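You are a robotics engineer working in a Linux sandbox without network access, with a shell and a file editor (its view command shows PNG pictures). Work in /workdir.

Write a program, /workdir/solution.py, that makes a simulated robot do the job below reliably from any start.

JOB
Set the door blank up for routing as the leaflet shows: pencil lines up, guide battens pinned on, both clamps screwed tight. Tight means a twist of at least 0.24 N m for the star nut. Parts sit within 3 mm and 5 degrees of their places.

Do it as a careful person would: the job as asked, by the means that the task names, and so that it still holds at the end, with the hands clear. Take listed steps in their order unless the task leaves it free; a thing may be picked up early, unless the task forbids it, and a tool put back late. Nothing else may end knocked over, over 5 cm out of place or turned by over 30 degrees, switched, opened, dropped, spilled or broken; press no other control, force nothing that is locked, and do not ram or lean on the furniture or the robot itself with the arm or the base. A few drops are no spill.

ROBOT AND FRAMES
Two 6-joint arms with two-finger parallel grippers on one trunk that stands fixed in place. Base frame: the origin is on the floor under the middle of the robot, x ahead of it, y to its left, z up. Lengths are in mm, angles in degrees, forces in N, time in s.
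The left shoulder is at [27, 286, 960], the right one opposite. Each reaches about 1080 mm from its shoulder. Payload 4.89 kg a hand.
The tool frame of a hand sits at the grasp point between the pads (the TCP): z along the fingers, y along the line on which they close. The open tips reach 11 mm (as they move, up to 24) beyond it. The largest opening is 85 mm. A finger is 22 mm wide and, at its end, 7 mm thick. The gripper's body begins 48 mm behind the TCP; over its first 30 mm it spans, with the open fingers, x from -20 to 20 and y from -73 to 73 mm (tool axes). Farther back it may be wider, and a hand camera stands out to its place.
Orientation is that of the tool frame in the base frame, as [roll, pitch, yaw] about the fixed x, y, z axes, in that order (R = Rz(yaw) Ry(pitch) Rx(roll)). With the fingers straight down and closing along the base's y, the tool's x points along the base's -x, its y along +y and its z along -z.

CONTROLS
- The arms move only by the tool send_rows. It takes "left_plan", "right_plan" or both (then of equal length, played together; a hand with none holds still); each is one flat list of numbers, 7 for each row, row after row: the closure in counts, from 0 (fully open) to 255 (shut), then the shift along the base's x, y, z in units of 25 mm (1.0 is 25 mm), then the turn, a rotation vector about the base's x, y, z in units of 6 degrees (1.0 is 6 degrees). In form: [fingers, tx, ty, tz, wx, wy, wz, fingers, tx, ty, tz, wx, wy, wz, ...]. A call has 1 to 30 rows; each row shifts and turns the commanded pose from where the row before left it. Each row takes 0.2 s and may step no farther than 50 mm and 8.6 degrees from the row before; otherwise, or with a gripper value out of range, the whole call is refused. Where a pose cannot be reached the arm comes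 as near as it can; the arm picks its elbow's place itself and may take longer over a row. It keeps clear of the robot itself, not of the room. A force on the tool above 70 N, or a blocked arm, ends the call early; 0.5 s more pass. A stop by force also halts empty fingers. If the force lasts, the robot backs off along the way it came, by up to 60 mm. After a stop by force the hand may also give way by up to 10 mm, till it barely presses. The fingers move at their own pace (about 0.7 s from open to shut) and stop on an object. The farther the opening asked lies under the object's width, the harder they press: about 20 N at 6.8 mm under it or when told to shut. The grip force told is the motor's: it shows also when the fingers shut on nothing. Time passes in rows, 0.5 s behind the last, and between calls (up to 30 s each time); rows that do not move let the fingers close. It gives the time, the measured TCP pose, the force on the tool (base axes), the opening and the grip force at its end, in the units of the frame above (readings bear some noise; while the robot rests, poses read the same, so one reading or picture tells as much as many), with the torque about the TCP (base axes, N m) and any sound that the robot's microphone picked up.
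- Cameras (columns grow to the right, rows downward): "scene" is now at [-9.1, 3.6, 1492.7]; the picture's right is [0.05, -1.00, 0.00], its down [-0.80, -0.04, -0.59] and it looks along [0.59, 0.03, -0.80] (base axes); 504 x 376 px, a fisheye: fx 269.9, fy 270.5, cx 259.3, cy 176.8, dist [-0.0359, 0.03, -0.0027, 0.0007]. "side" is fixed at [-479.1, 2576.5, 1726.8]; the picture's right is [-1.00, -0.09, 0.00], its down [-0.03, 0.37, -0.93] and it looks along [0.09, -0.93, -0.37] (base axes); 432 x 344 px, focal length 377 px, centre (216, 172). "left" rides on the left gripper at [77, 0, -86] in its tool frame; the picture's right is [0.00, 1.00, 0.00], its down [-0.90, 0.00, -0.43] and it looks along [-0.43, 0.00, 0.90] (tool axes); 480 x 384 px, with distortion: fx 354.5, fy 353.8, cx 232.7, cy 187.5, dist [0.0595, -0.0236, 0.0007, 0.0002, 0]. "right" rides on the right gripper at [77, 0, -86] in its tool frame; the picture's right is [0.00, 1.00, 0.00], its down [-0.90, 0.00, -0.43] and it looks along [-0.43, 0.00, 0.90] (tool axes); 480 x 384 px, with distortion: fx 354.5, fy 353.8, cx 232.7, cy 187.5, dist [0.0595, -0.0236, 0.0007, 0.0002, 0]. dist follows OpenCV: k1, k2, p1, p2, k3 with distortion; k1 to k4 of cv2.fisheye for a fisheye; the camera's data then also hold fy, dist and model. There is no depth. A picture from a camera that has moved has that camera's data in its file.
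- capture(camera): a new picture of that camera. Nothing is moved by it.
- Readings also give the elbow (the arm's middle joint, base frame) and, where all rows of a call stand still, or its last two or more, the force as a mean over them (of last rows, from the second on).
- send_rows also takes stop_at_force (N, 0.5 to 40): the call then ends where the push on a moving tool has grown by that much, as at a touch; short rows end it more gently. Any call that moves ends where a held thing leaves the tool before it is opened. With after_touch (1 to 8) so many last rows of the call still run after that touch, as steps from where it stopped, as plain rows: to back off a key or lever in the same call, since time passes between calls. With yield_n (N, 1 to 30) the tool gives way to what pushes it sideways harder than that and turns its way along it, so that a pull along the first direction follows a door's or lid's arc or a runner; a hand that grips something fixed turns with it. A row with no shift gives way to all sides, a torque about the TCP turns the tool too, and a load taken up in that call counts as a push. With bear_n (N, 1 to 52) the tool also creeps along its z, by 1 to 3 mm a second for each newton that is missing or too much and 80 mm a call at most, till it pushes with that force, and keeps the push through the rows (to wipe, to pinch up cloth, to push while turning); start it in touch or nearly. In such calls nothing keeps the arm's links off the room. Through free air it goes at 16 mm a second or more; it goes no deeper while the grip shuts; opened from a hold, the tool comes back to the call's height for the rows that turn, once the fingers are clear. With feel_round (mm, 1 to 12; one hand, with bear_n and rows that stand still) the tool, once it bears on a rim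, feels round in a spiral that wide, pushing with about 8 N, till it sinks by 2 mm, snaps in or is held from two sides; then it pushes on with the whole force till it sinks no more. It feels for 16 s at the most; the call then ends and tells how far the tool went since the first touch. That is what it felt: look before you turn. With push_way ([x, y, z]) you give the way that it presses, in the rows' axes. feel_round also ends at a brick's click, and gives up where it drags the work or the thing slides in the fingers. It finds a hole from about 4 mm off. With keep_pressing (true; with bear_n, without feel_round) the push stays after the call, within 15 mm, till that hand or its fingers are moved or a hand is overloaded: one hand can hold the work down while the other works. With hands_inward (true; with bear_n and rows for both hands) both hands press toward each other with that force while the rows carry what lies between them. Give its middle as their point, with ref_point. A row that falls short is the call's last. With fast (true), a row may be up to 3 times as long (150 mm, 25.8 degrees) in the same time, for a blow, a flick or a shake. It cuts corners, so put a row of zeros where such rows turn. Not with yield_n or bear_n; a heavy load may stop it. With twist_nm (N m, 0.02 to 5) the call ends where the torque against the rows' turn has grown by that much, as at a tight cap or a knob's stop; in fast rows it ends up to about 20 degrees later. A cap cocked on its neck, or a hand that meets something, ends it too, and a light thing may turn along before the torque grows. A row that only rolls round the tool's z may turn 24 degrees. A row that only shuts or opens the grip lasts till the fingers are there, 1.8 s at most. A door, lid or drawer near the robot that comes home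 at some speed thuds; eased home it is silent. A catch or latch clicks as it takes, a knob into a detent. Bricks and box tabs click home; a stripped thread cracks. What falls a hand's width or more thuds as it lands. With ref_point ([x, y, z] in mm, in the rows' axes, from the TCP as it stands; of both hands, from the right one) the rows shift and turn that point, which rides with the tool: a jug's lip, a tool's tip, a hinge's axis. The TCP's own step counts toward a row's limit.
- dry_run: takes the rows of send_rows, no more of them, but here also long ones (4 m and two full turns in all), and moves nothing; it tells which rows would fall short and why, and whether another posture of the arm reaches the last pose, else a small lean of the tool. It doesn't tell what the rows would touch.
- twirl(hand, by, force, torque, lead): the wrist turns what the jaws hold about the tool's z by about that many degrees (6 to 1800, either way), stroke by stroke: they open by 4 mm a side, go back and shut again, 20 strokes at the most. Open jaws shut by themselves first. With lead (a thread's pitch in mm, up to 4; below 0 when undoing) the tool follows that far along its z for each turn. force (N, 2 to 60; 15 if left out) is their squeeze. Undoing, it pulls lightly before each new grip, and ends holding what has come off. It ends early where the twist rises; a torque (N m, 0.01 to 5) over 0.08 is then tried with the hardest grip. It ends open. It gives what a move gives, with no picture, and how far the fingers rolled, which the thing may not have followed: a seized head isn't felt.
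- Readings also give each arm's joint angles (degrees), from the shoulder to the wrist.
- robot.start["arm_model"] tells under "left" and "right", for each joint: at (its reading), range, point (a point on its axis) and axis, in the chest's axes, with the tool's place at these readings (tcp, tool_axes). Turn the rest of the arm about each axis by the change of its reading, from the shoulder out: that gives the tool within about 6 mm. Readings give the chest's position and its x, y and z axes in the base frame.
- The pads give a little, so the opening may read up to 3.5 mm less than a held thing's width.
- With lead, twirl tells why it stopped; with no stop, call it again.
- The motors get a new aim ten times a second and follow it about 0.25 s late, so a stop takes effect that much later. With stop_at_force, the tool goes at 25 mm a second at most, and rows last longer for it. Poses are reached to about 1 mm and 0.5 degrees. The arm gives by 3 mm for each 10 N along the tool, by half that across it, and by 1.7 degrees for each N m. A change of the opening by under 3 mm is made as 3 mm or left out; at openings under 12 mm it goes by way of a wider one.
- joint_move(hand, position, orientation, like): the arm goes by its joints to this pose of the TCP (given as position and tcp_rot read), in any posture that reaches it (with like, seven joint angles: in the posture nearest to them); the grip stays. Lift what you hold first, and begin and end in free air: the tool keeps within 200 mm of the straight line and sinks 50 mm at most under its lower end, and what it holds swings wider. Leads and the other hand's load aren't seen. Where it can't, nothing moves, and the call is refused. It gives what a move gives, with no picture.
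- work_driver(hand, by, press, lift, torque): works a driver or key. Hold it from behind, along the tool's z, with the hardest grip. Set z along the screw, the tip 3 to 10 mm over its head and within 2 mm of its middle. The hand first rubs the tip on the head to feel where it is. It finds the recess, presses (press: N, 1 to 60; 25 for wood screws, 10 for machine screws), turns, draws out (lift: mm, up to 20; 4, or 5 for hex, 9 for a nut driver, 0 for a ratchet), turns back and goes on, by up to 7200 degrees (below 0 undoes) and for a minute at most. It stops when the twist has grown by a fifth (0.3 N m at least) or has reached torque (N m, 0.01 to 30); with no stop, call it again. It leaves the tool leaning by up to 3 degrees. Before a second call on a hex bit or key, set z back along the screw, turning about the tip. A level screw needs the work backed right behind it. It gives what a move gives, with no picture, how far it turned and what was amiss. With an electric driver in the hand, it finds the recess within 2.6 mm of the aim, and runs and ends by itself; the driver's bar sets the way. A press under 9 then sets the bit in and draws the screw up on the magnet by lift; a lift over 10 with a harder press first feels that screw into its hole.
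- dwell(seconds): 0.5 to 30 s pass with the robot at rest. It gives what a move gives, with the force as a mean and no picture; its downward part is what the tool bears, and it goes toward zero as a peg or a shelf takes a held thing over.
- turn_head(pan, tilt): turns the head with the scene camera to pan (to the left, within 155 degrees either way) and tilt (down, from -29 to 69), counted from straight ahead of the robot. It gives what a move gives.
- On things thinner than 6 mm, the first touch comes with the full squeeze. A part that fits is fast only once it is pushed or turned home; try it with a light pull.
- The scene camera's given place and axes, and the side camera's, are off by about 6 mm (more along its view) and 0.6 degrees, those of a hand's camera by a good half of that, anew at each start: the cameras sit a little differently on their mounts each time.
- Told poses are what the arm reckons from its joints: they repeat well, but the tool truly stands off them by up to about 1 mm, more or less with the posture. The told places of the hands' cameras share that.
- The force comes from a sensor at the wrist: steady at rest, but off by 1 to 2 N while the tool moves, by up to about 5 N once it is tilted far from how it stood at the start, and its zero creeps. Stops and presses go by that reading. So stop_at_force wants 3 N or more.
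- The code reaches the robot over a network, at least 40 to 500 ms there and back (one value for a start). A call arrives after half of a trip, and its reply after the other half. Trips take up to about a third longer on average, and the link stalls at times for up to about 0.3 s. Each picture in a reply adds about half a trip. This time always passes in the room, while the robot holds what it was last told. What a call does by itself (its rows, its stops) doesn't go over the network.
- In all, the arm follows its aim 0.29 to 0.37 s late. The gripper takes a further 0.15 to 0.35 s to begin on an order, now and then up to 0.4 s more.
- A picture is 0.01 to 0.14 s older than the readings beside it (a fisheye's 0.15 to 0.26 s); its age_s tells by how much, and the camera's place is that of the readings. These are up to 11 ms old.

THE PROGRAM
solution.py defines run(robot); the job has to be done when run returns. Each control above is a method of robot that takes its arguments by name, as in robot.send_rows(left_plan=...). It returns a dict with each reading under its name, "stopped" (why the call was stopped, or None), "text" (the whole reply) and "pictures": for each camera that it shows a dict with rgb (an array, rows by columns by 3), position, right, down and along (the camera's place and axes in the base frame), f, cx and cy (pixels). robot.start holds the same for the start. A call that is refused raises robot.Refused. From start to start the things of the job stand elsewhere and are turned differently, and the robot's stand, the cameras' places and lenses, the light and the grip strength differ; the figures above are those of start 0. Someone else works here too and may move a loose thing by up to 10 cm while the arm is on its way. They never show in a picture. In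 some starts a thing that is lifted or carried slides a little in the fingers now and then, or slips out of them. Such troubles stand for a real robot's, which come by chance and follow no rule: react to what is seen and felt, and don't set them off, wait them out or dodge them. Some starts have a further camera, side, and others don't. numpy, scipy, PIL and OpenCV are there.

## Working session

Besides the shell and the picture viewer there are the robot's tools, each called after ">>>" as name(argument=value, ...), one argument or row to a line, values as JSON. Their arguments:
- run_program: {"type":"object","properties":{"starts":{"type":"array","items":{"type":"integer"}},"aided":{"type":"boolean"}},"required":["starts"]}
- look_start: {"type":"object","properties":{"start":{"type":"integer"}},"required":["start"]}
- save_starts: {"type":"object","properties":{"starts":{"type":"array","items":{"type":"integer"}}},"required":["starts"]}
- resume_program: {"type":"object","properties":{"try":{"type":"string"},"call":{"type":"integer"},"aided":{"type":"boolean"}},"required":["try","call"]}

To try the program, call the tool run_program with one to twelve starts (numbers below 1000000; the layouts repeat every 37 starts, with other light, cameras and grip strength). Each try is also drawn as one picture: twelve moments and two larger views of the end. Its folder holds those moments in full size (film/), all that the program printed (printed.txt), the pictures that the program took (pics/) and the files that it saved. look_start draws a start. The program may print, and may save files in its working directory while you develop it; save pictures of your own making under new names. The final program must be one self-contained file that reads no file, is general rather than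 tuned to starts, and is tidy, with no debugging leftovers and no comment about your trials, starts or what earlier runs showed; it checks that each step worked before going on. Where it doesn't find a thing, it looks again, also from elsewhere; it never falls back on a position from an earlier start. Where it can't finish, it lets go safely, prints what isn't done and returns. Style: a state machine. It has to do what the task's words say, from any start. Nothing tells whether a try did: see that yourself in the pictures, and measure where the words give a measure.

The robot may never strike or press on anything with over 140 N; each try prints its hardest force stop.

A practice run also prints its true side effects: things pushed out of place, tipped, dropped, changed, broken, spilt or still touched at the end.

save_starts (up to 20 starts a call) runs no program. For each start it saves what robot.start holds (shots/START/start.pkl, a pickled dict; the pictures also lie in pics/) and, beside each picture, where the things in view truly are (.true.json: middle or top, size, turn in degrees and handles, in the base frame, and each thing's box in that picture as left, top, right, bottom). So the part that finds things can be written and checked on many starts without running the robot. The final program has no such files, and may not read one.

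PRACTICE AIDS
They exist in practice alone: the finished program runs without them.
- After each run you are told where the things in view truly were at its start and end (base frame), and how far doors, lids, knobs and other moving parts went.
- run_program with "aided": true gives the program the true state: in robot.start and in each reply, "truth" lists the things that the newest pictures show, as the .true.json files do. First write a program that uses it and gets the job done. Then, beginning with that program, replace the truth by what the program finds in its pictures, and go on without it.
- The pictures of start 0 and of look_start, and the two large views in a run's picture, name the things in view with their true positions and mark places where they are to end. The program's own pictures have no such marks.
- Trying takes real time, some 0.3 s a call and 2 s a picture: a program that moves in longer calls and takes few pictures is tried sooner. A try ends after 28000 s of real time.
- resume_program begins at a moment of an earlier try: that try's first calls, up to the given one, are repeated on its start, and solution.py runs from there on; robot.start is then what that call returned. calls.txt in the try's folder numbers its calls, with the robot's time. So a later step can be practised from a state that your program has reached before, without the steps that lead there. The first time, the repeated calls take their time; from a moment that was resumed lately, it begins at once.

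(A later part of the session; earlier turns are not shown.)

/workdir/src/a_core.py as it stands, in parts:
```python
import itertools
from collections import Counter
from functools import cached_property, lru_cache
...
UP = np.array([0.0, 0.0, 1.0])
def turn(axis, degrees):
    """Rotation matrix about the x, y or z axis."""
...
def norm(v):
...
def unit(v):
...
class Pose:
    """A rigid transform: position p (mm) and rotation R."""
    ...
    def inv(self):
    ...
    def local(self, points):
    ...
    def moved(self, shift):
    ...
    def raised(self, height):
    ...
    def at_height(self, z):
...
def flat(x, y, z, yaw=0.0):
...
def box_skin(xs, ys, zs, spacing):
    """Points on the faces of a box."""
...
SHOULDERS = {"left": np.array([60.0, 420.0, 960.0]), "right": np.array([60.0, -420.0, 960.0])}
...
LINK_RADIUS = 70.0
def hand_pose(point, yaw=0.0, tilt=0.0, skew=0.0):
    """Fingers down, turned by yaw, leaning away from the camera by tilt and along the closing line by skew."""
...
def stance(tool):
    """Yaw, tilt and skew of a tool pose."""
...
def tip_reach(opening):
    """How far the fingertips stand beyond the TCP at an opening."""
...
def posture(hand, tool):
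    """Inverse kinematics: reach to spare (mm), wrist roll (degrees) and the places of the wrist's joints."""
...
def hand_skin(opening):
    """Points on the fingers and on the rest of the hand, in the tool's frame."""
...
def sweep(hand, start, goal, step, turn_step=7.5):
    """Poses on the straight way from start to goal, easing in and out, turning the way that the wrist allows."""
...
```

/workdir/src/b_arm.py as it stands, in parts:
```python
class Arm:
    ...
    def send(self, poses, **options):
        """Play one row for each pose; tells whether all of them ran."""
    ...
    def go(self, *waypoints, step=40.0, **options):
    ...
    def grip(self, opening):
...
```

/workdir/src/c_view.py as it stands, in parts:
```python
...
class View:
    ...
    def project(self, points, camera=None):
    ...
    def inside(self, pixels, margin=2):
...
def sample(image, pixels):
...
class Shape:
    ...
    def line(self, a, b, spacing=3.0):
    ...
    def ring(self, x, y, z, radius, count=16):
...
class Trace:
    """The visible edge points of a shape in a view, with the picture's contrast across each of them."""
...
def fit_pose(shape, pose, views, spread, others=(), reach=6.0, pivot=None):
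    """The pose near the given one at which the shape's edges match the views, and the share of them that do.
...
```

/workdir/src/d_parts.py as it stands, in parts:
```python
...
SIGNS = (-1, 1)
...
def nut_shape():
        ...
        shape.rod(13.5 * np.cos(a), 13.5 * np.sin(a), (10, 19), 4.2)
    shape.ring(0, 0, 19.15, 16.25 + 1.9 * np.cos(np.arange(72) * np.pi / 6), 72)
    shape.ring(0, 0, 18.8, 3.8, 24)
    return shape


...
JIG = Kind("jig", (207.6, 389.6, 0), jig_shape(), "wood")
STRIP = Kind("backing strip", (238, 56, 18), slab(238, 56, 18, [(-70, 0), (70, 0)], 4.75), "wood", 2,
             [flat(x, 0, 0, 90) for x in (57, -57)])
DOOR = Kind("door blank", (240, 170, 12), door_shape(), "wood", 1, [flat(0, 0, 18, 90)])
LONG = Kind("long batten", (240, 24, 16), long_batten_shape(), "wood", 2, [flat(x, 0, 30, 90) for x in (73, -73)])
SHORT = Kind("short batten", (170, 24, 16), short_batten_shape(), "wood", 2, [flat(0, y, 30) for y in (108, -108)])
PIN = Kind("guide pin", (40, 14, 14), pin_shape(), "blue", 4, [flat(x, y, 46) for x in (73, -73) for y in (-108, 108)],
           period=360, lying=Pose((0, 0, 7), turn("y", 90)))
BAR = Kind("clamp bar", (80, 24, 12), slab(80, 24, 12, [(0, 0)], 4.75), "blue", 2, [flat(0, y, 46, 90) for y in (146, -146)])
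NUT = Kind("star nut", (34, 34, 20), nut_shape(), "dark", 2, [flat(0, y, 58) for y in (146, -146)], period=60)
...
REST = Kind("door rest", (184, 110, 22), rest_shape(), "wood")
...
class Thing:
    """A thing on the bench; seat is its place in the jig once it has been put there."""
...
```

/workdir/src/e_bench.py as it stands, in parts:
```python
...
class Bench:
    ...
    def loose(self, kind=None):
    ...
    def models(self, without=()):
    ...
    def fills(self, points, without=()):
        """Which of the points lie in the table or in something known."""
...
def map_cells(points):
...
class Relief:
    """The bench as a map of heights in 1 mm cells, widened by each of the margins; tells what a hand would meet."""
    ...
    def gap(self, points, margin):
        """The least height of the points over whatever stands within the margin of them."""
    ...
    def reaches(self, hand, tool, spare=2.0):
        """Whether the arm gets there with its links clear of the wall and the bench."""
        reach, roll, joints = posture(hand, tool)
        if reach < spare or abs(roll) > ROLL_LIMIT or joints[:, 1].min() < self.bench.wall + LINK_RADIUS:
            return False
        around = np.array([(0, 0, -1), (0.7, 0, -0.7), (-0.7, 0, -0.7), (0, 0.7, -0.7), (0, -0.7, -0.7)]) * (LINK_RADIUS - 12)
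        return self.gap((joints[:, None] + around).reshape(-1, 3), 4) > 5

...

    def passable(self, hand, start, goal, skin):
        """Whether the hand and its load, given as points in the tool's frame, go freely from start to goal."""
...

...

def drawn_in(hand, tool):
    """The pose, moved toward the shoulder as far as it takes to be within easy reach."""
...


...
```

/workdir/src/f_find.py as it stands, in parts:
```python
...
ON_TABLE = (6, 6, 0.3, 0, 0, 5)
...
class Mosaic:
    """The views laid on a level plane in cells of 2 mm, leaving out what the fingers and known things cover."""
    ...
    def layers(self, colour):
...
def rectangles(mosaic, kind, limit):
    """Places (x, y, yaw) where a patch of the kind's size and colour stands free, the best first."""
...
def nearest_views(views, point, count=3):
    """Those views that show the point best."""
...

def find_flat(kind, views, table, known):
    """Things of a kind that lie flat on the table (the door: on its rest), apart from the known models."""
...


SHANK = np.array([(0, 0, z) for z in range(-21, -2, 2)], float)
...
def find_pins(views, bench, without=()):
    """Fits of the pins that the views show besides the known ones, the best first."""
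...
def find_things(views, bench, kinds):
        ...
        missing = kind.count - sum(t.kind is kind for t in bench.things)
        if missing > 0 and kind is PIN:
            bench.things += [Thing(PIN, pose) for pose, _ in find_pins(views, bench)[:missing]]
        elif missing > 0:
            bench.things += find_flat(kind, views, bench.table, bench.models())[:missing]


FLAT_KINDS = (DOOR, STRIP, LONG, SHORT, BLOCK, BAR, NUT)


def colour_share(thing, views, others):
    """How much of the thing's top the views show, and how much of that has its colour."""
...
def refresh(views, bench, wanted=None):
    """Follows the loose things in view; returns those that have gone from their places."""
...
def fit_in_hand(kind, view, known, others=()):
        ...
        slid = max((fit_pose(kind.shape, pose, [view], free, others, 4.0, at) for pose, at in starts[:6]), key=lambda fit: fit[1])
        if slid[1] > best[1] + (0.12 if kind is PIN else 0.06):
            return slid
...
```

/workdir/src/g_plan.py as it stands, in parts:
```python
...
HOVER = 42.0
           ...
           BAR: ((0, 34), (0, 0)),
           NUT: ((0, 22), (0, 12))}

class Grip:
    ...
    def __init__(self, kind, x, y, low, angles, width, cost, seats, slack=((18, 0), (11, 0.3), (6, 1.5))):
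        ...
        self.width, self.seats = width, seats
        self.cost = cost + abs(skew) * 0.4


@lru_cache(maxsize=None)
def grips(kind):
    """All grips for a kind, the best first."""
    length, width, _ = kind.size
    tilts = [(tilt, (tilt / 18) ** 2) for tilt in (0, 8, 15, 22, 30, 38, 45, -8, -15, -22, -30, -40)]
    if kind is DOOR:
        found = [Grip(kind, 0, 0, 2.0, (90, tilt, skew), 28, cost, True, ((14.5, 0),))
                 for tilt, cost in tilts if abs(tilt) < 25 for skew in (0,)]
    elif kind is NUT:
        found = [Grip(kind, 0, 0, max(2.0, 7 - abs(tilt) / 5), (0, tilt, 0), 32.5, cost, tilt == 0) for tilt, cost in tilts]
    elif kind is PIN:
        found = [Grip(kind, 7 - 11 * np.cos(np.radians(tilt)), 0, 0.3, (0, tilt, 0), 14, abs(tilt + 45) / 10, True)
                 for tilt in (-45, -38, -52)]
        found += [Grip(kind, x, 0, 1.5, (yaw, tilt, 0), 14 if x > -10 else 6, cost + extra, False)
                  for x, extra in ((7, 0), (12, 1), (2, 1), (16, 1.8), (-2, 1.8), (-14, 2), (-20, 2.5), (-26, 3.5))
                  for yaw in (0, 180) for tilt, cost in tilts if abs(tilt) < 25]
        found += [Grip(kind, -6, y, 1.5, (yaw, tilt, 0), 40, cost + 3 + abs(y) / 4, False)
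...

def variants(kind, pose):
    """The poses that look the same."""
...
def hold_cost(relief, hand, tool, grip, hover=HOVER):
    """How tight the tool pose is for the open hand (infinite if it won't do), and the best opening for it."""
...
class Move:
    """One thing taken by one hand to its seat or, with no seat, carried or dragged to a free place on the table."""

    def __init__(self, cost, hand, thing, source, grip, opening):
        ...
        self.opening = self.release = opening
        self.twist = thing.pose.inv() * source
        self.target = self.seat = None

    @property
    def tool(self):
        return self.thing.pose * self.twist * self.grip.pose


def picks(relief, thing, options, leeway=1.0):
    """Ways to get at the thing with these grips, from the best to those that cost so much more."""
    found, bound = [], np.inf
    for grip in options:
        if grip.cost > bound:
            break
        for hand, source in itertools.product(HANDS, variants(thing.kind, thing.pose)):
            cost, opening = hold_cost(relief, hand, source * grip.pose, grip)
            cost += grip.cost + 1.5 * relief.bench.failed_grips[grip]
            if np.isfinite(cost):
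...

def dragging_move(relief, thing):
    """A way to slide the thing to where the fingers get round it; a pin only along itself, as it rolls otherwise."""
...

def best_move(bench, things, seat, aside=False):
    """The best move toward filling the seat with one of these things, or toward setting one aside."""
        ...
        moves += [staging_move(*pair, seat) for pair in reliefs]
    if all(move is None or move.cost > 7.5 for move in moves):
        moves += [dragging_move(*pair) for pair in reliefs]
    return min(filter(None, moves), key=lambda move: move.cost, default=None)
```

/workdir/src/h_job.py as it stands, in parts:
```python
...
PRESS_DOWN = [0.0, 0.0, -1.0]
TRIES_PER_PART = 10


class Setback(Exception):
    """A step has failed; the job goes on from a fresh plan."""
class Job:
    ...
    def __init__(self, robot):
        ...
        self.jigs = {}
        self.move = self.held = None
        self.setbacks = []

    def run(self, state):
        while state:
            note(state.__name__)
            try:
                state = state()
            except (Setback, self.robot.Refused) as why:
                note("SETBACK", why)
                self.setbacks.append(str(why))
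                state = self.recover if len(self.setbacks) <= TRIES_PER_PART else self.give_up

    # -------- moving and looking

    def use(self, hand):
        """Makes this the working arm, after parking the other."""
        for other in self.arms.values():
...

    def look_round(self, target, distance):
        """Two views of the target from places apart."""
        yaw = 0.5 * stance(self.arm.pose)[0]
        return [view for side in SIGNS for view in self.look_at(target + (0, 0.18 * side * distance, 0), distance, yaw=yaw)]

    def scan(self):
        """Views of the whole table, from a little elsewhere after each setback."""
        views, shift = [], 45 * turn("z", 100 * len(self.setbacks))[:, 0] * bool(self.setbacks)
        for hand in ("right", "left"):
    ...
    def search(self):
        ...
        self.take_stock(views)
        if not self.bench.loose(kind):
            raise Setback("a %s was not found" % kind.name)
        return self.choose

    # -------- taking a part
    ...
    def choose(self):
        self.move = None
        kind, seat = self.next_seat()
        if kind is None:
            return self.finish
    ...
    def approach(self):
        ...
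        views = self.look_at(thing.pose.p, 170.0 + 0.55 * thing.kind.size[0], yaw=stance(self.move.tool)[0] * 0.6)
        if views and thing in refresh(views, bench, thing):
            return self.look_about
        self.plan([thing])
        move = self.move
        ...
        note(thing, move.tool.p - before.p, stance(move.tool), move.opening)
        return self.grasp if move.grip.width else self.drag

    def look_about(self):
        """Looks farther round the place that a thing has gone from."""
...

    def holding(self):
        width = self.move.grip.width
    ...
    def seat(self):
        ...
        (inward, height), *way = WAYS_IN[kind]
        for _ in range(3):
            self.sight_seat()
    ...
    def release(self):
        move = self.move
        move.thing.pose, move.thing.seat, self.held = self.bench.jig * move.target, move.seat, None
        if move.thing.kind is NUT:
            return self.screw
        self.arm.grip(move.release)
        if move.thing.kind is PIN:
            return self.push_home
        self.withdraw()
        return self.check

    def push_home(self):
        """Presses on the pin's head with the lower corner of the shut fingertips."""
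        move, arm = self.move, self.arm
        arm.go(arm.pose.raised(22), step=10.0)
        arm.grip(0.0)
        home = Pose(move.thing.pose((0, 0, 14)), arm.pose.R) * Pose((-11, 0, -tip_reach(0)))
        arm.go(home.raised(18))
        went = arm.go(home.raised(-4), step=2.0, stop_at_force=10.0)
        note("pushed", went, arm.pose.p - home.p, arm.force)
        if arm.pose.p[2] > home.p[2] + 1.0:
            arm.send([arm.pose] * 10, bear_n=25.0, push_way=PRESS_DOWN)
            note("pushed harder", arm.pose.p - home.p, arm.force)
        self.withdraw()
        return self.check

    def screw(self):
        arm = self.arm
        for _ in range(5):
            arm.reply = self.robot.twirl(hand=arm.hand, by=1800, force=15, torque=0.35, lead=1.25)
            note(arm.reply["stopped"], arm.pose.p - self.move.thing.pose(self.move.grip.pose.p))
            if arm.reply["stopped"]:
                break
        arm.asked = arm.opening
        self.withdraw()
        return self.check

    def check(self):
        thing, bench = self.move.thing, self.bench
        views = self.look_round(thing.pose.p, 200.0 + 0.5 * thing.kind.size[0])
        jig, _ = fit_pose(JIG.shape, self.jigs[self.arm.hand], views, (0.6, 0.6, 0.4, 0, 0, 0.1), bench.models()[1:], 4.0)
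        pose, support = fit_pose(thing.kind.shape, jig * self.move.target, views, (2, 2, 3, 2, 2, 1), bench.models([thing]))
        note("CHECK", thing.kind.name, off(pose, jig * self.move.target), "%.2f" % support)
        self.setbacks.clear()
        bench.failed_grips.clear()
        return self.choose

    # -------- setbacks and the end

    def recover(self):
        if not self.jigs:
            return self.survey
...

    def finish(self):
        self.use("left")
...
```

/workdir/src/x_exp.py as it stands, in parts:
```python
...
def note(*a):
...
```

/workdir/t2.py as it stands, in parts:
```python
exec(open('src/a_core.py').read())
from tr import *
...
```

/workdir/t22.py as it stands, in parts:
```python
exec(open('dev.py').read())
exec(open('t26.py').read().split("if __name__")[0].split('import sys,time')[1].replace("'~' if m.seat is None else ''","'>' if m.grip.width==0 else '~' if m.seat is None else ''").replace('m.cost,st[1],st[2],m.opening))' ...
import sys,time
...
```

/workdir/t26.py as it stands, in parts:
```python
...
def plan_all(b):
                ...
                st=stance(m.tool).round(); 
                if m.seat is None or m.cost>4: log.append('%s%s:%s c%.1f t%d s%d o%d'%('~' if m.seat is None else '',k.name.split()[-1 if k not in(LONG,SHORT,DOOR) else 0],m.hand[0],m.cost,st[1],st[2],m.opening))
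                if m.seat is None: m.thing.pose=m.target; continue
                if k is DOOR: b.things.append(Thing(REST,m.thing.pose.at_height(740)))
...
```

```bash
cd /workdir && python3 - <<'E'
from sub import *
sub('d_parts.py','''    shape.ring(0, 0, 19.15, 16.25 + 1.9 * np.cos(np.arange(72) * np.pi / 6), 72)
    shape.ring(0, 0, 18.8, 3.8, 24)
''','''    for z in (9.5, 19.6):
        shape.ring(0, 0, z, 16.3 + 1.9 * np.cos(np.arange(72) * np.pi / 6), 72)
''')
# ---- router
sub('e_bench.py','joints[:, 1].min() < self.bench.wall + LINK_RADIUS:','joints[:, 1].min() < self.bench.wall + LINK_RADIUS + spare - 2:')
sub('e_bench.py','''        return self.gap((joints[:, None] + around).reshape(-1, 3), 4) > 5''','''        return self.gap((joints[:, None] + around).reshape(-1, 3), 4) > 3 + min(spare, 2)''')
between('e_bench.py','    def passable(','def drawn_in','''    def passable(self, hand, way, skin):
        """Whether the hand and its load, given as points in the tool's frame, go freely along the waypoints."""
        for start, goal in zip(way, way[1:]):
            upright = norm(goal.p[:2] - start.p[:2]) < 0.5 and np.abs(goal.R - start.R).max() < 0.01
            if not all(self.reaches(hand, tool, -1.0) and (upright or self.gap(tool(skin), 8) > 8)
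                       for tool in sweep(hand, start, goal, 15.0)):
                return False
        return True

    def exits(self, hand, end, height, skin):
        """Free ways from a pose up to a height over the table and aside, each with how far aside it leads."""
        top = end.raised(max(0.0, self.bench.table + height - end(skin)[:, 2].min()))
        rise = next((p for p in (top, end.raised((top.p[2] - end.p[2]) / 2)) if posture(hand, p)[0] > 0), end)
        home = unit((SHOULDERS[hand] - end.p) * [1, 1, 0])
        for pull in np.array([(0, 0, 0), (0, 50, 0), (-70, 0, 0), (-60, 50, 0), (0, 120, 0), 130 * home, (-140, 120, 0), 240 * home]):
            way = [end, rise, drawn_in(hand, top.moved(pull))]
            if self.passable(hand, way, skin):
                yield norm(pull), way

    def route(self, hand, start, goal, opening, load=()):
        """Waypoints of a free way: straight, else over the things between, else round by the table's front."""
        skin = np.vstack([*hand_skin(round(opening)), *load])
        if self.passable(hand, [start, goal], skin):
            return [goal]
        for count, height in itertools.product((1, 3, 8), (35, 60, 90, 125, 170, 230)):
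            pairs = itertools.product(*(itertools.islice(self.exits(hand, end, height, skin), count) for end in (start, goal)))
            for (_, out), (_, back) in sorted(pairs, key=lambda pair: pair[0][0] + pair[1][0]):
                if self.passable(hand, [out[-1], back[-1]], skin):
                    way = out + back[::-1]
                    return [b for a, b in zip(way, way[1:]) if norm(b.p - a.p) > 0.01 or np.abs(b.R - a.R).max() > 1e-4]
        return None


''')
# ---- planner
sub('g_plan.py','NUT: ((0, 22), (0, 12))}','NUT: ((0, 22), (0, 10))}')
sub('g_plan.py','(0, tilt, 0), 32.5, cost, tilt == 0)','(0, tilt, 0), 34.8, cost, tilt == 0)')
sub('g_plan.py','''        self.cost = cost + abs(skew) * 0.4
''','''        self.cost, self.family = cost + abs(skew) * 0.4, self


class Shove:
    """A way to push a lying thing along with the shut fingertips, from behind a point of one of its faces."""

    GAP = 4.5
    width, slack = 0, ((0, 0),)

    def __init__(self, kind, point, inward, steer, aside, yaw, tilt):
        way, across, _ = turn("z", inward + steer).T
        tool = hand_pose((0, 0, 0), inward + steer + yaw, tilt)
        skin = tool(hand_skin(0)[0])
        lowest = skin[skin[:, 2] < skin[:, 2].min() + 0.1].mean(0)
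        lead = ((skin - lowest) @ way)[skin[:, 2] - lowest[2] < kind.size[2] - point[2]].max()
        self.pose = kind.lying.inv() * tool.moved(point - lowest - (lead + self.GAP + abs(steer) / 10) * way + aside * across)
        self.way, self.steer = kind.lying.R.T @ way, steer
        self.swing = kind.lying.inv() * flat(*point, steer) * flat(*point).inv() * kind.lying
        self.cost, self.family = (tilt / 35) ** 2 + abs(aside) / 4 + abs(steer) / 15, (kind, inward)
''')
between('g_plan.py','@lru_cache(maxsize=None)\ndef presses','def variants','''@lru_cache(maxsize=None)
def shoves(kind):
    """All shoves for a kind, the best first. A pin rolls sideways, so it is pushed on its head's top or hooked under it."""
    length, width, _ = kind.size
    if kind is PIN:
        faces = [((14, 0, 1.5), 180, steer) for steer in (0, 18, -18, 35, -35)] + [((0, 0, 10), 0, steer) for steer in (0, 15, -15)]
    else:
        faces = [((-length / 2, 0, 1.8), 0, 0), ((0, -width / 2, 1.8), 90, 0)]
    stances = [(yaw, sign * tilt) for yaw, signs in ((0, (-1,)), (180, (1,)), (90, SIGNS), (-90, SIGNS))
               for sign in signs for tilt in (0, 15, 30, 45) if tilt or sign == signs[0]]
    found = [Shove(kind, np.array(point), inward, steer, aside, yaw, tilt) for point, inward, steer in faces
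             for aside in (0, 3, -3, 6, -6, 8, -8) for yaw, tilt in stances]
    return sorted(found, key=lambda shove: shove.cost)


''')
sub('g_plan.py','relief.bench.failed_grips[grip]','relief.bench.failed_grips[grip.family]')
sub('g_plan.py','''        self.twist = thing.pose.inv() * source
        self.target = self.seat = None

    @property
    def tool(self):
        return self.thing.pose * self.twist * self.grip.pose
''','''        self.twist = thing.pose.inv() * source
        self.target = self.seat = self.distance = None

    @property
    def source(self):
        return self.thing.pose * self.twist

    @property
    def tool(self):
        return self.source * self.grip.pose

    def shoved(self, distance):
        """The shift of a shove that goes so far, and the thing's pose after it."""
        shift = distance * unit(self.source.R @ self.grip.way * [1, 1, 0])
        return shift, (self.source * self.grip.swing).moved(shift)
''')
sub('g_plan.py','carried or dragged to a free place','carried or pushed to a free place')
between('g_plan.py','def dragging_move','def best_move','''def shoving_move(relief, thing):
    """A way to push the thing to where the fingers get round it."""
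    kind, groups, plans = thing.kind, defaultdict(list), []
    core = SHANK + 12 * UP if kind is PIN else box_skin(*zip(3 - kind.size[:2] / 2, kind.size[:2] / 2 - 3), (2, 2), 6.0)
    for move in picks(relief, thing, shoves(kind), np.inf):
        groups[tuple(move.shoved(100)[0].round())].append(move)
    for able in groups.values():
        for distance in range(10, 181, 10):
            shift, pose = able[0].shoved(distance)
            able = [m for m in able[:12] if np.isfinite(hold_cost(relief, m.hand, m.tool.moved(shift), m.grip)[0])]
            if not able or relief.gap(pose(core), 1) < 0 or pose(core)[:, 0].min() < relief.bench.front + 20:
                break
            onward = distance % 20 == 0 and picks(relief, Thing(kind, pose), grips(kind), 0.0)
            if onward:
                plans.append((able[0].cost + onward[0].cost + distance / 80, able[0], distance))
            if onward and onward[0].cost < 0.7:
                break
    if not plans:
        return None
    cost, move, move.distance = min(plans, key=lambda plan: plan[0])
    move.cost = cost + 5
    return move


''')
sub('g_plan.py','moves += [dragging_move(*pair) for pair in reliefs]','moves += [shoving_move(*pair) for pair in reliefs]')
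sub('g_plan.py','move.cost > 7.5 for','move.cost > 7 for')
sub('a_core.py','import Counter','import Counter, defaultdict')
# ---- locate
sub('f_find.py','''        if slid[1] > best[1] + (0.12 if kind is PIN else 0.06):''','''        if slid[1] > best[1] + (0.12 if kind in (PIN, NUT) else 0.06):''')
open('src/f_find.py','a').write('''

# ---------------------------------------------------------------- finding a part that has fallen

def edge_field(view, known):
    """The direction of the edges in a picture, as a doubled angle's cosine and sine, leaving out those of known things."""
    dy, dx = np.gradient(view.tone, axis=(0, 1))
    field = np.dstack([(dx * dx - dy * dy).sum(2), (2 * dx * dy).sum(2)]) / ((dx * dx + dy * dy).sum(2) + 0.07 ** 2)[..., None]
    explained = view.hidden.astype(np.uint8)
    for model in known:
        trace = Trace(view, *model, known, 0.0)
        for pixel, normal in zip(trace.pixels, trace.normals):
            ends = [tuple((pixel + side * 2.5 * normal[::-1] * [1, -1]).round().astype(int)) for side in SIGNS]
            cv2.line(explained, *ends, 1, 4)
    return (field * (1 - explained)[..., None]).astype(np.float32)


def resting_states(kind, relief, places, inset):
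    """For rows (x, y, yaw): rows (x, y, z, yaw, pitch, roll) of the part lying as low as it can on what is there."""
    u, v = (np.linspace(-1, 1, int(size / 9) + 2, dtype=np.float32) * (size / 2 - inset) for size in kind.size[:2])
    c, s = (f(np.radians(places[:, 2]))[:, None, None] for f in (np.cos, np.sin))
    cells = map_cells(places[:, None, None, :2] + np.stack([c * u[:, None] - s * v, s * u[:, None] + c * v], -1))
    under = relief.layers[2][cells[..., 0], cells[..., 1]]
    slopes = np.array([0] + [side * a for a in (0.03, 0.06, 0.1, 0.15, 0.21, 0.28, 0.37, 0.5, 0.7) for side in SIGNS], np.float32)
    along = np.stack([(under - a * u[:, None]).max(1) for a in slopes], 1)
    heights = np.stack([(along - b * v).max(2) for b in slopes], 2) + 2 * (np.abs(slopes)[:, None] + np.abs(slopes))
    a, b = np.unravel_index(heights.reshape(len(places), -1).argmin(1), heights.shape[1:])
    return np.c_[places[:, :2], relief.bench.table + heights.min((1, 2)), places[:, 2],
                 np.degrees(np.arctan(np.c_[-slopes[a], slopes[b]]))]


def edge_match(kind, states, views, fields):
    """How well the edges of the part's top meet edges in the views, for each row of states."""
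    top = np.flatnonzero(kind.shape.points[:, 2] > 0.49 * kind.size[2])
    top = top[np.linspace(0, len(top) - 1, 60).astype(int)]
    turns = Rotation.from_euler("ZYX", states[:, 3:], degrees=True).as_matrix().transpose(0, 2, 1)
    points, tangents = kind.shape.points[top] @ turns + states[:, None, :3], kind.shape.tangents[top] @ turns
    match = np.zeros(len(states))
    for view, field in zip(views, fields):
        pixels = view.project(points)
        x, y = np.moveaxis(unit(view.project(points + tangents) - pixels + 1e-9), 2, 0)
        match -= ((sample(field, pixels) * np.dstack([x * x - y * y, 2 * x * y])).sum(2) * view.inside(pixels)).mean(1)
    return match


def find_fallen(kind, views, bench, near, radius):
    """Fits of a part that lies anyhow, on the jig or on other things, round about a pose."""
    random, relief, known = np.random.default_rng(0), Relief(bench), bench.models()
    fields = [edge_field(view, known) for view in views]
    blurred = lambda width: [cv2.GaussianBlur(field, (0, 0), width) for field in fields]
    coarse, states = blurred(3.5), []
    for spread, inset in itertools.product((0.1, 0.2, 0.35, 0.35, 0.5, 0.5, 0.7, 0.7), (1.0, 6.0)):
        places = random.normal((*near.p[:2], near.yaw), spread * np.array([radius, radius, 9000 / kind.size[0]]), (2000, 3))
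        batch = resting_states(kind, relief, places, inset)
        states.append(batch[np.argsort(-edge_match(kind, batch, views, coarse))[:8]])
    states = np.vstack(states)
    step = np.array([3, 3, 4, 250 / kind.size[0], 350 / kind.size[0], min(4, 200 / kind.size[1])])
    for width in (3.5, 3.0, 2.5, 2.0, 2.0, 1.5, 1.5, 1.0):
        tries = states[:, None] + random.normal(0, step * width / 3, (len(states), 40, 6)) * (np.arange(40) > 0)[:, None]
        match = edge_match(kind, tries.reshape(-1, 6), views, blurred(width)).reshape(len(states), -1)
        states = tries[np.arange(len(states)), match.argmax(1)][np.argsort(-match.max(1))[:max(12, len(states) * 3 // 4)]]
    poses = [Pose(state[:3], Rotation.from_euler("ZYX", state[3:], degrees=True).as_matrix()) for state in states]
    fits = [fit_pose(kind.shape, pose, views, (4, 4, 4, 4, 4, 4), known, 6.0) for pose in poses]
    return [(pose, support) for pose, support in fits if bench.fills(pose(kind.patch - 3 * UP)).mean() < 0.15
            and colour_share(Thing(kind, pose), views, known)[1] > 0.6]


def locate(kind, views, bench, near, radius):
    """The best fit of a part that is not among the known things, round about a pose."""
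    if kind is PIN:
        fits = find_pins(views, bench)
    else:
        fits = flat_fits(kind, views, bench.table, bench.models())
        if max((support for _, support in fits), default=0) < 0.85:
            fits += [(pose, support - 0.05) for pose, support in find_fallen(kind, views, bench, near, radius)]
    return max(fits, key=lambda fit: fit[1], default=(None, 0.0))
''')
between('f_find.py','def find_flat','SHANK = ','''def flat_fits(kind, views, table, known):
    """Fits of the things of a kind that lie flat on the table (the door: on its rest) besides the known, the best first."""
    level, found = table + (REST.size[2] if kind is DOOR else 0), []
    for x, y, yaw in rectangles(Mosaic(views, level + 0.7 * kind.size[2], known), kind, kind.count + 2):
        near = nearest_views(views, np.array([x, y, level]))
        fits = [fit_pose(kind.shape, flat(x, y, level, yaw + swing), near, ON_TABLE, known, 7.0)
                for swing in ((0, 15, 30, 45) if kind is NUT else (0,))]
        found.append(max(fits, key=lambda fit: fit[1]))
    return sorted((fit for fit in found if fit[1] > 0.55), key=lambda fit: -fit[1])


''')
between('f_find.py','        if missing > 0 and kind is PIN:','FLAT_KINDS = ','''        if missing > 0:
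            fits = find_pins(views, bench) if kind is PIN else flat_fits(kind, views, bench.table, bench.models())
            bench.things += [Thing(kind, pose) for pose, _ in fits[:missing]]


''')
# ---- job
sub('h_job.py','TRIES_PER_PART = 10','ASTRAY = {STRIP: 5.0, DOOR: 5.0, LONG: 5.0, SHORT: 4.5, PIN: 3.5, BAR: 5.0, NUT: 2.8}\nTRIES_PER_PART = 30')
between('h_job.py','        self.move = self.held = None\n','    # -------- moving','''        self.move = self.held = None
        self.tight = False
        self.tries, self.trouble = 0, None

    def run(self, state):
        while state:
            note(state.__name__)
            try:
                state = state()
            except (Setback, self.robot.Refused) as why:
                note("SETBACK", why)
                self.tries, self.trouble = self.tries + 1, why
                state = self.recover
            if self.tries > TRIES_PER_PART and state not in (self.finish, None):
                state = self.give_up

''')
between('h_job.py','    def look_round','    def scan','''    def look_round(self, target, distance):
        """Two views of the target from places apart."""
        yaw, aside = 0.5 * stance(self.arm.pose)[0], 0.2 * distance * turn("z", 135 + 70 * self.tries)[:, 0]
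        return [view for side in SIGNS for view in self.look_at(target + side * aside, distance, yaw=yaw)]

''')
sub('h_job.py','45 * turn("z", 100 * len(self.setbacks))[:, 0] * bool(self.setbacks)','45 * turn("z", 100 * self.tries)[:, 0] * bool(self.tries)')
sub('h_job.py','''        if not self.bench.loose(kind):
            raise Setback("a %s was not found" % kind.name)
''','''        if not self.bench.loose(kind):
            self.tries += 6
            raise Setback("a %s was not found" % kind.name)
''')
sub('h_job.py','''        self.move = None
        kind, seat = self.next_seat()
''','''        self.move, self.tight, self.tries = None, False, self.tries + 1
        kind, seat = self.next_seat()
''')
sub('h_job.py','''        if views and thing in refresh(views, bench, thing):
            return self.look_about
''','''        if views and thing in refresh(views, bench, thing):
            return self.choose if sum(t.kind is thing.kind for t in bench.things) == thing.kind.count else self.check
''')
between('h_job.py','    def look_about','    def holding','''    def shove(self):
        """Sets the shut fingertips down behind the thing and pushes it along."""
        move, arm = self.move, self.arm
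        arm.go(move.tool.raised(20))
        arm.go(move.tool, step=5.0, stop_at_force=4.0)
        note("at", off(arm.pose, move.tool), arm.force)
        if arm.pose.p[2] > move.tool.p[2] + 1.5:
            raise Setback("the fingers did not get behind the " + move.thing.kind.name)
        start, (shift, _) = arm.pose, move.shoved(move.distance + Shove.GAP)
        went = arm.go(move.tool.moved(shift), step=5.0, stop_at_force=10.0)
        note("shoved", move.grip.family[1], move.grip.steer, move.distance, went, norm(arm.pose.p - start.p), arm.force)
        move.thing.pose = move.shoved(max(0.0, norm(arm.pose.p - start.p) - Shove.GAP))[1]
        self.bench.failed_grips[move.grip.family] += 1
        arm.go(arm.pose.moved(-3 * unit(shift)))
        self.withdraw()
        return self.choose

''')
sub('h_job.py','else self.drag','else self.shove')
sub('h_job.py','''        move.thing.pose, move.thing.seat, self.held = self.bench.jig * move.target, move.seat, None
        if move.thing.kind is NUT:
            return self.screw
        self.arm.grip(move.release)
        if move.thing.kind is PIN:
            return self.push_home
        self.withdraw()
        return self.check
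''','''        move.thing.pose, self.held = self.bench.jig * move.target, None
        self.arm.grip(move.release)
        self.withdraw()
        return {PIN: self.push_home, NUT: self.screw}.get(move.thing.kind, self.check)
''')
between('h_job.py','    def push_home','    def finish','''    def push_home(self):
        """Presses on the pin's head with the lower corner of the shut fingertips."""
        move, arm = self.move, self.arm
        place = self.bench.jig * move.target
        home = Pose(place((0, 0, 14)), (place * move.grip.pose).R) * Pose((-11, 0, -tip_reach(0)))
        if not self.travel(home.raised(34), 0.0):
            raise Setback("there was no way to the pin's head")
        arm.go(home.raised(18))
        went = arm.go(home.raised(-4), step=2.0, stop_at_force=10.0)
        note("pushed", went, arm.pose.p - home.p, arm.force)
        if arm.pose.p[2] > home.p[2] + 1.0:
            arm.send([arm.pose] * 10, bear_n=25.0, push_way=PRESS_DOWN)
            note("pushed harder", arm.pose.p - home.p, arm.force)
        self.withdraw()
        return self.check

    def screw(self):
        """Twirls the nut down its stud until the twist rises; one that has bound too high is first undone a little."""
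        move, arm = self.move, self.arm
        home = self.bench.jig * move.target * move.grip.pose
        if not self.travel(home.raised(HOVER), move.release):
            raise Setback("there was no way to the nut")
        arm.go(home.raised(24))
        for _ in range(6):
            arm.go(home.raised(np.clip(arm.pose.p[2] - home.p[2], 0, 7)), step=4.0, stop_at_force=5.0)
            by, lead = (-720, -PITCH) if self.tight else (1800, PITCH)
            arm.reply = self.robot.twirl(hand=arm.hand, by=by, force=15, torque=TIGHTENING_TORQUE, lead=lead)
            arm.asked = arm.opening
            note(arm.reply["stopped"], arm.pose.p - home.p)
            self.tight = by > 0 and "twist" in (arm.reply["stopped"] or "")
            if self.tight:
                break
        arm.grip(move.release)
        self.withdraw()
        return self.check

    def fit_in_seat(self, thing, seat, views):
        """The best fit of a part about a seat, with how far it stands aside from that and over it."""
        bench, kind = self.bench, thing.kind
        others = bench.models([thing])
        jig, _ = fit_pose(JIG.shape, self.jigs[self.arm.hand], views, (0.6, 0.6, 0.4, 0, 0, 0.1), others[1:] + [thing.model], 4.0)
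        starts = itertools.product((0, 7, 13) if kind in (PIN, NUT) else (0,), (0, 15, 30, 45) if kind is NUT else (0,))
        spread = (2, 2, 2, 1, 1, 8) if kind is NUT else (2, 2, 2, 0.7, 1.5, 1)
        fits = [fit_pose(kind.shape, jig * seat * flat(0, 0, z, yaw), views, spread, others) for z, yaw in starts]
        return (*max(fits, key=lambda fit: fit[1]), jig * seat)

    def check(self):
        """Looks where the part has come to rest: in its seat, part way in, or somewhere about."""
        move, bench, thing, kind = self.move, self.bench, self.move.thing, self.move.thing.kind
        bench.things = [t for t in bench.things if t is not thing]
        pose, support, near = None, 0.0, thing.pose.at_height(min(thing.pose.p[2], bench.table + 60))
        by_seat = move.seat and norm(near.p[:2] - (bench.jig * move.seat).p[:2]) < 60
        for distance in (200.0 + 0.5 * kind.size[0], 320.0 + 0.4 * kind.size[0], 480.0):
            bench.things.append(thing)
            views = self.look_round(near.p, distance)
            bench.things.remove(thing)
            if by_seat:
                pose, support, place = self.fit_in_seat(thing, move.seat, views)
                note("CHECK", kind.name, off(pose, place), "%.2f" % support)
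            if support < 0.85 and views:
                other = locate(kind, views, bench, near, 100.0)
                note("LOCATED", other[0], "%.2f" % other[1])
                pose, support = max((pose, support), other, key=lambda fit: fit[1])
            if support > (0.5 if kind is PIN else 0.65):
                break
        else:
            raise Setback("the %s was not found again" % kind.name)
        thing.pose = pose
        bench.things.append(thing)
        aside, over = misfit(kind, pose, place) if by_seat else (np.inf, np.inf)
        if aside < 3 and over < ASTRAY[kind] and (self.tight or kind is not NUT):
            thing.pose, thing.seat, self.tries = pose if kind is NUT else place, move.seat, 0
            bench.failed_grips.clear()
        elif aside < 3 and (kind is NUT or kind is PIN and bench.failed_grips[move.grip.family] < 2):
            self.tries += 5
            bench.failed_grips[move.grip.family] += 1
            return self.screw if kind is NUT else self.push_home
        return self.choose

    # -------- setbacks and the end

    def recover(self):
        if not self.jigs:
            self.tries += 6
            return self.survey
        if self.move:
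            self.bench.failed_grips[self.move.grip.family] += 1
        if self.held is not None and self.holding():
            return self.lay_down
        fell, self.held = self.held and self.arm.pose * self.held, None
        self.withdraw()
        if fell:
            note("FELL", fell)
            self.move.thing.pose = fell
        return self.check if fell else self.choose

    def give_up(self):
        """Sets down whatever is held where the hand is."""
        print("Gave up:", self.trouble)
        arm, held, self.held, self.tries = self.arm, self.held, None, 0
        if held is not None:
            arm.go(arm.pose.at_height(self.bench.table), step=4.0, stop_at_force=4.0)
            arm.grip(self.move.opening)
        self.withdraw()
        return self.finish

''')
sub('h_job.py','class Setback','''PITCH, TIGHTENING_TORQUE = 1.25, 0.35


def misfit(kind, pose, place):
    """How far a part stands aside from a place, and how far over it, at the most."""
    points = np.array([(0, 0, -10), (0, 0, 14)]) if kind in (PIN, NUT) else kind.skin[kind.skin[:, 2] == 0]
    misses = [place.local(variant(points)) - points for variant in variants(kind, pose)]
    return min((norm(miss[:, :2]).max(), miss[:, 2].max()) for miss in misses)


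class Setback''')
sub('h_job.py','TRIES_PER_PART = 30\n\n\n','TRIES_PER_PART = 30\n')
s=open('t26.py').read()
s=s.replace("if m.seat is None: m.thing.pose=m.target; continue","if m.seat is None: m.thing.pose=m.target or m.shoved(m.distance)[1]; continue").replace("'~' if m.seat is None else ''","'>%d/%d/%d'%(m.grip.family[1],m.grip.steer,m.distance) if m.distance else '~' if m.seat is None else ''").replace('range(3)','range(4)')
open('t26.py','w').write(s)
E
python3 t28.py | grep route; python3 t26.py
```

```text
runs/013_start6 route True wall -659.0
runs/013_start12 route True wall -659.0
runs/013_start28 route True wall -659.0
runs/012_start3 5s short:r c4.5 t22 s0 o35 | >90/0/60short:r c6.8 t30 s0 o0 | ~pin:l c4.4 t-22 s0 o25 | >0/15/80pin:l c8.4 t-15 s0 o0 | ~nut:r c2.0 t0 s0 o52
runs/012_start5 3s ~long:r c6.8 t-8 s-7 o32 | FAIL long batten [(array([964., -31.]), 86)] | pin:l c4.9 t-45 s0 o25 | ~nut:r c2.0 t0 s0 o52
runs/012_start6 2s ~long:r c4.6 t8 s0 o42 | short:r c6.0 t0 s0 o30 | ~pin:l c4.3 t0 s0 o24 | ~pin:r c4.9 t8 s0 o24 | ~nut:r c2.0 t0 s0 o52
runs/012_start11 3s ~pin:l c6.4 t0 s0 o58 | >0/0/40pin:l c6.3 t-15 s0 o0 | ~nut:r c2.0 t0 s0 o52 | ~nut:r c2.7 t15 s0 o52
runs/012_start12 4s >90/0/80short:r c7.4 t30 s0 o0 | ~pin:l c3.5 t0 s0 o32 | >0/-15/60pin:l c8.8 t0 s0 o0 | ~pin:l c2.5 t8 s0 o32 | ~nut:r c2.0 t0 s0 o52 | ~nut:r c2.2 t8 s0 o52
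runs/012_start17 5s ~long:r c5.1 t8 s0 o42 | ~short:r c6.5 t-8 s-7 o32 | ~short:r c7.3 t15 s-7 o32 | >0/0/40pin:l c6.3 t15 s0 o0 | FAIL guide pin [(array([868., 193.]), 160)] | ~nut:r c2.0 t0 s0 o52
runs/012_start22 5s pin:l c4.7 t-52 s0 o20 | ~pin:r c4.2 t0 s0 o24 | ~pin:l c7.0 t8 s0 o51 | >0/0/140pin:l c8.8 t-15 s0 o0 | ~nut:r c2.1 t0 s0 o52
runs/012_start24 3s ~pin:l c2.2 t0 s0 o32 | >180/-18/140pin:r c14.1 t0 s0 o0 | ~pin:r c2.4 t0 s0 o32 | ~nut:r c2.0 t0 s0 o52 | ~nut:r c2.9 t-15 s0 o52
runs/012_start26 2s ~short:r c7.8 t-15 s-7 o32 | ~pin:r c2.3 t0 s0 o32 | FAIL guide pin [(array([726., 335.]), -83)] | ~nut:r c2.0 t0 s0 o52
runs/012_start28 1s short:r c5.8 t30 s0 o42 | pin:r c4.2 t-60 s0 o25 | ~nut:r c2.0 t0 s0 o52 | ~nut:r c5.8 t15 s0 o40
runs/012_start29 7s ~pin:r c2.5 t0 s0 o32 | ~pin:l c7.5 t0 s0 o12 | >0/0/40pin:l c9.3 t30 s0 o0 | ~nut:r c2.0 t0 s0 o52 | ~nut:r c2.2 t8 s0 o52
runs/012_start33 2s long:r c6.0 t30 s0 o42 | >90/0/100short:r c7.5 t30 s0 o0 | ~nut:r c2.0 t0 s0 o52
```

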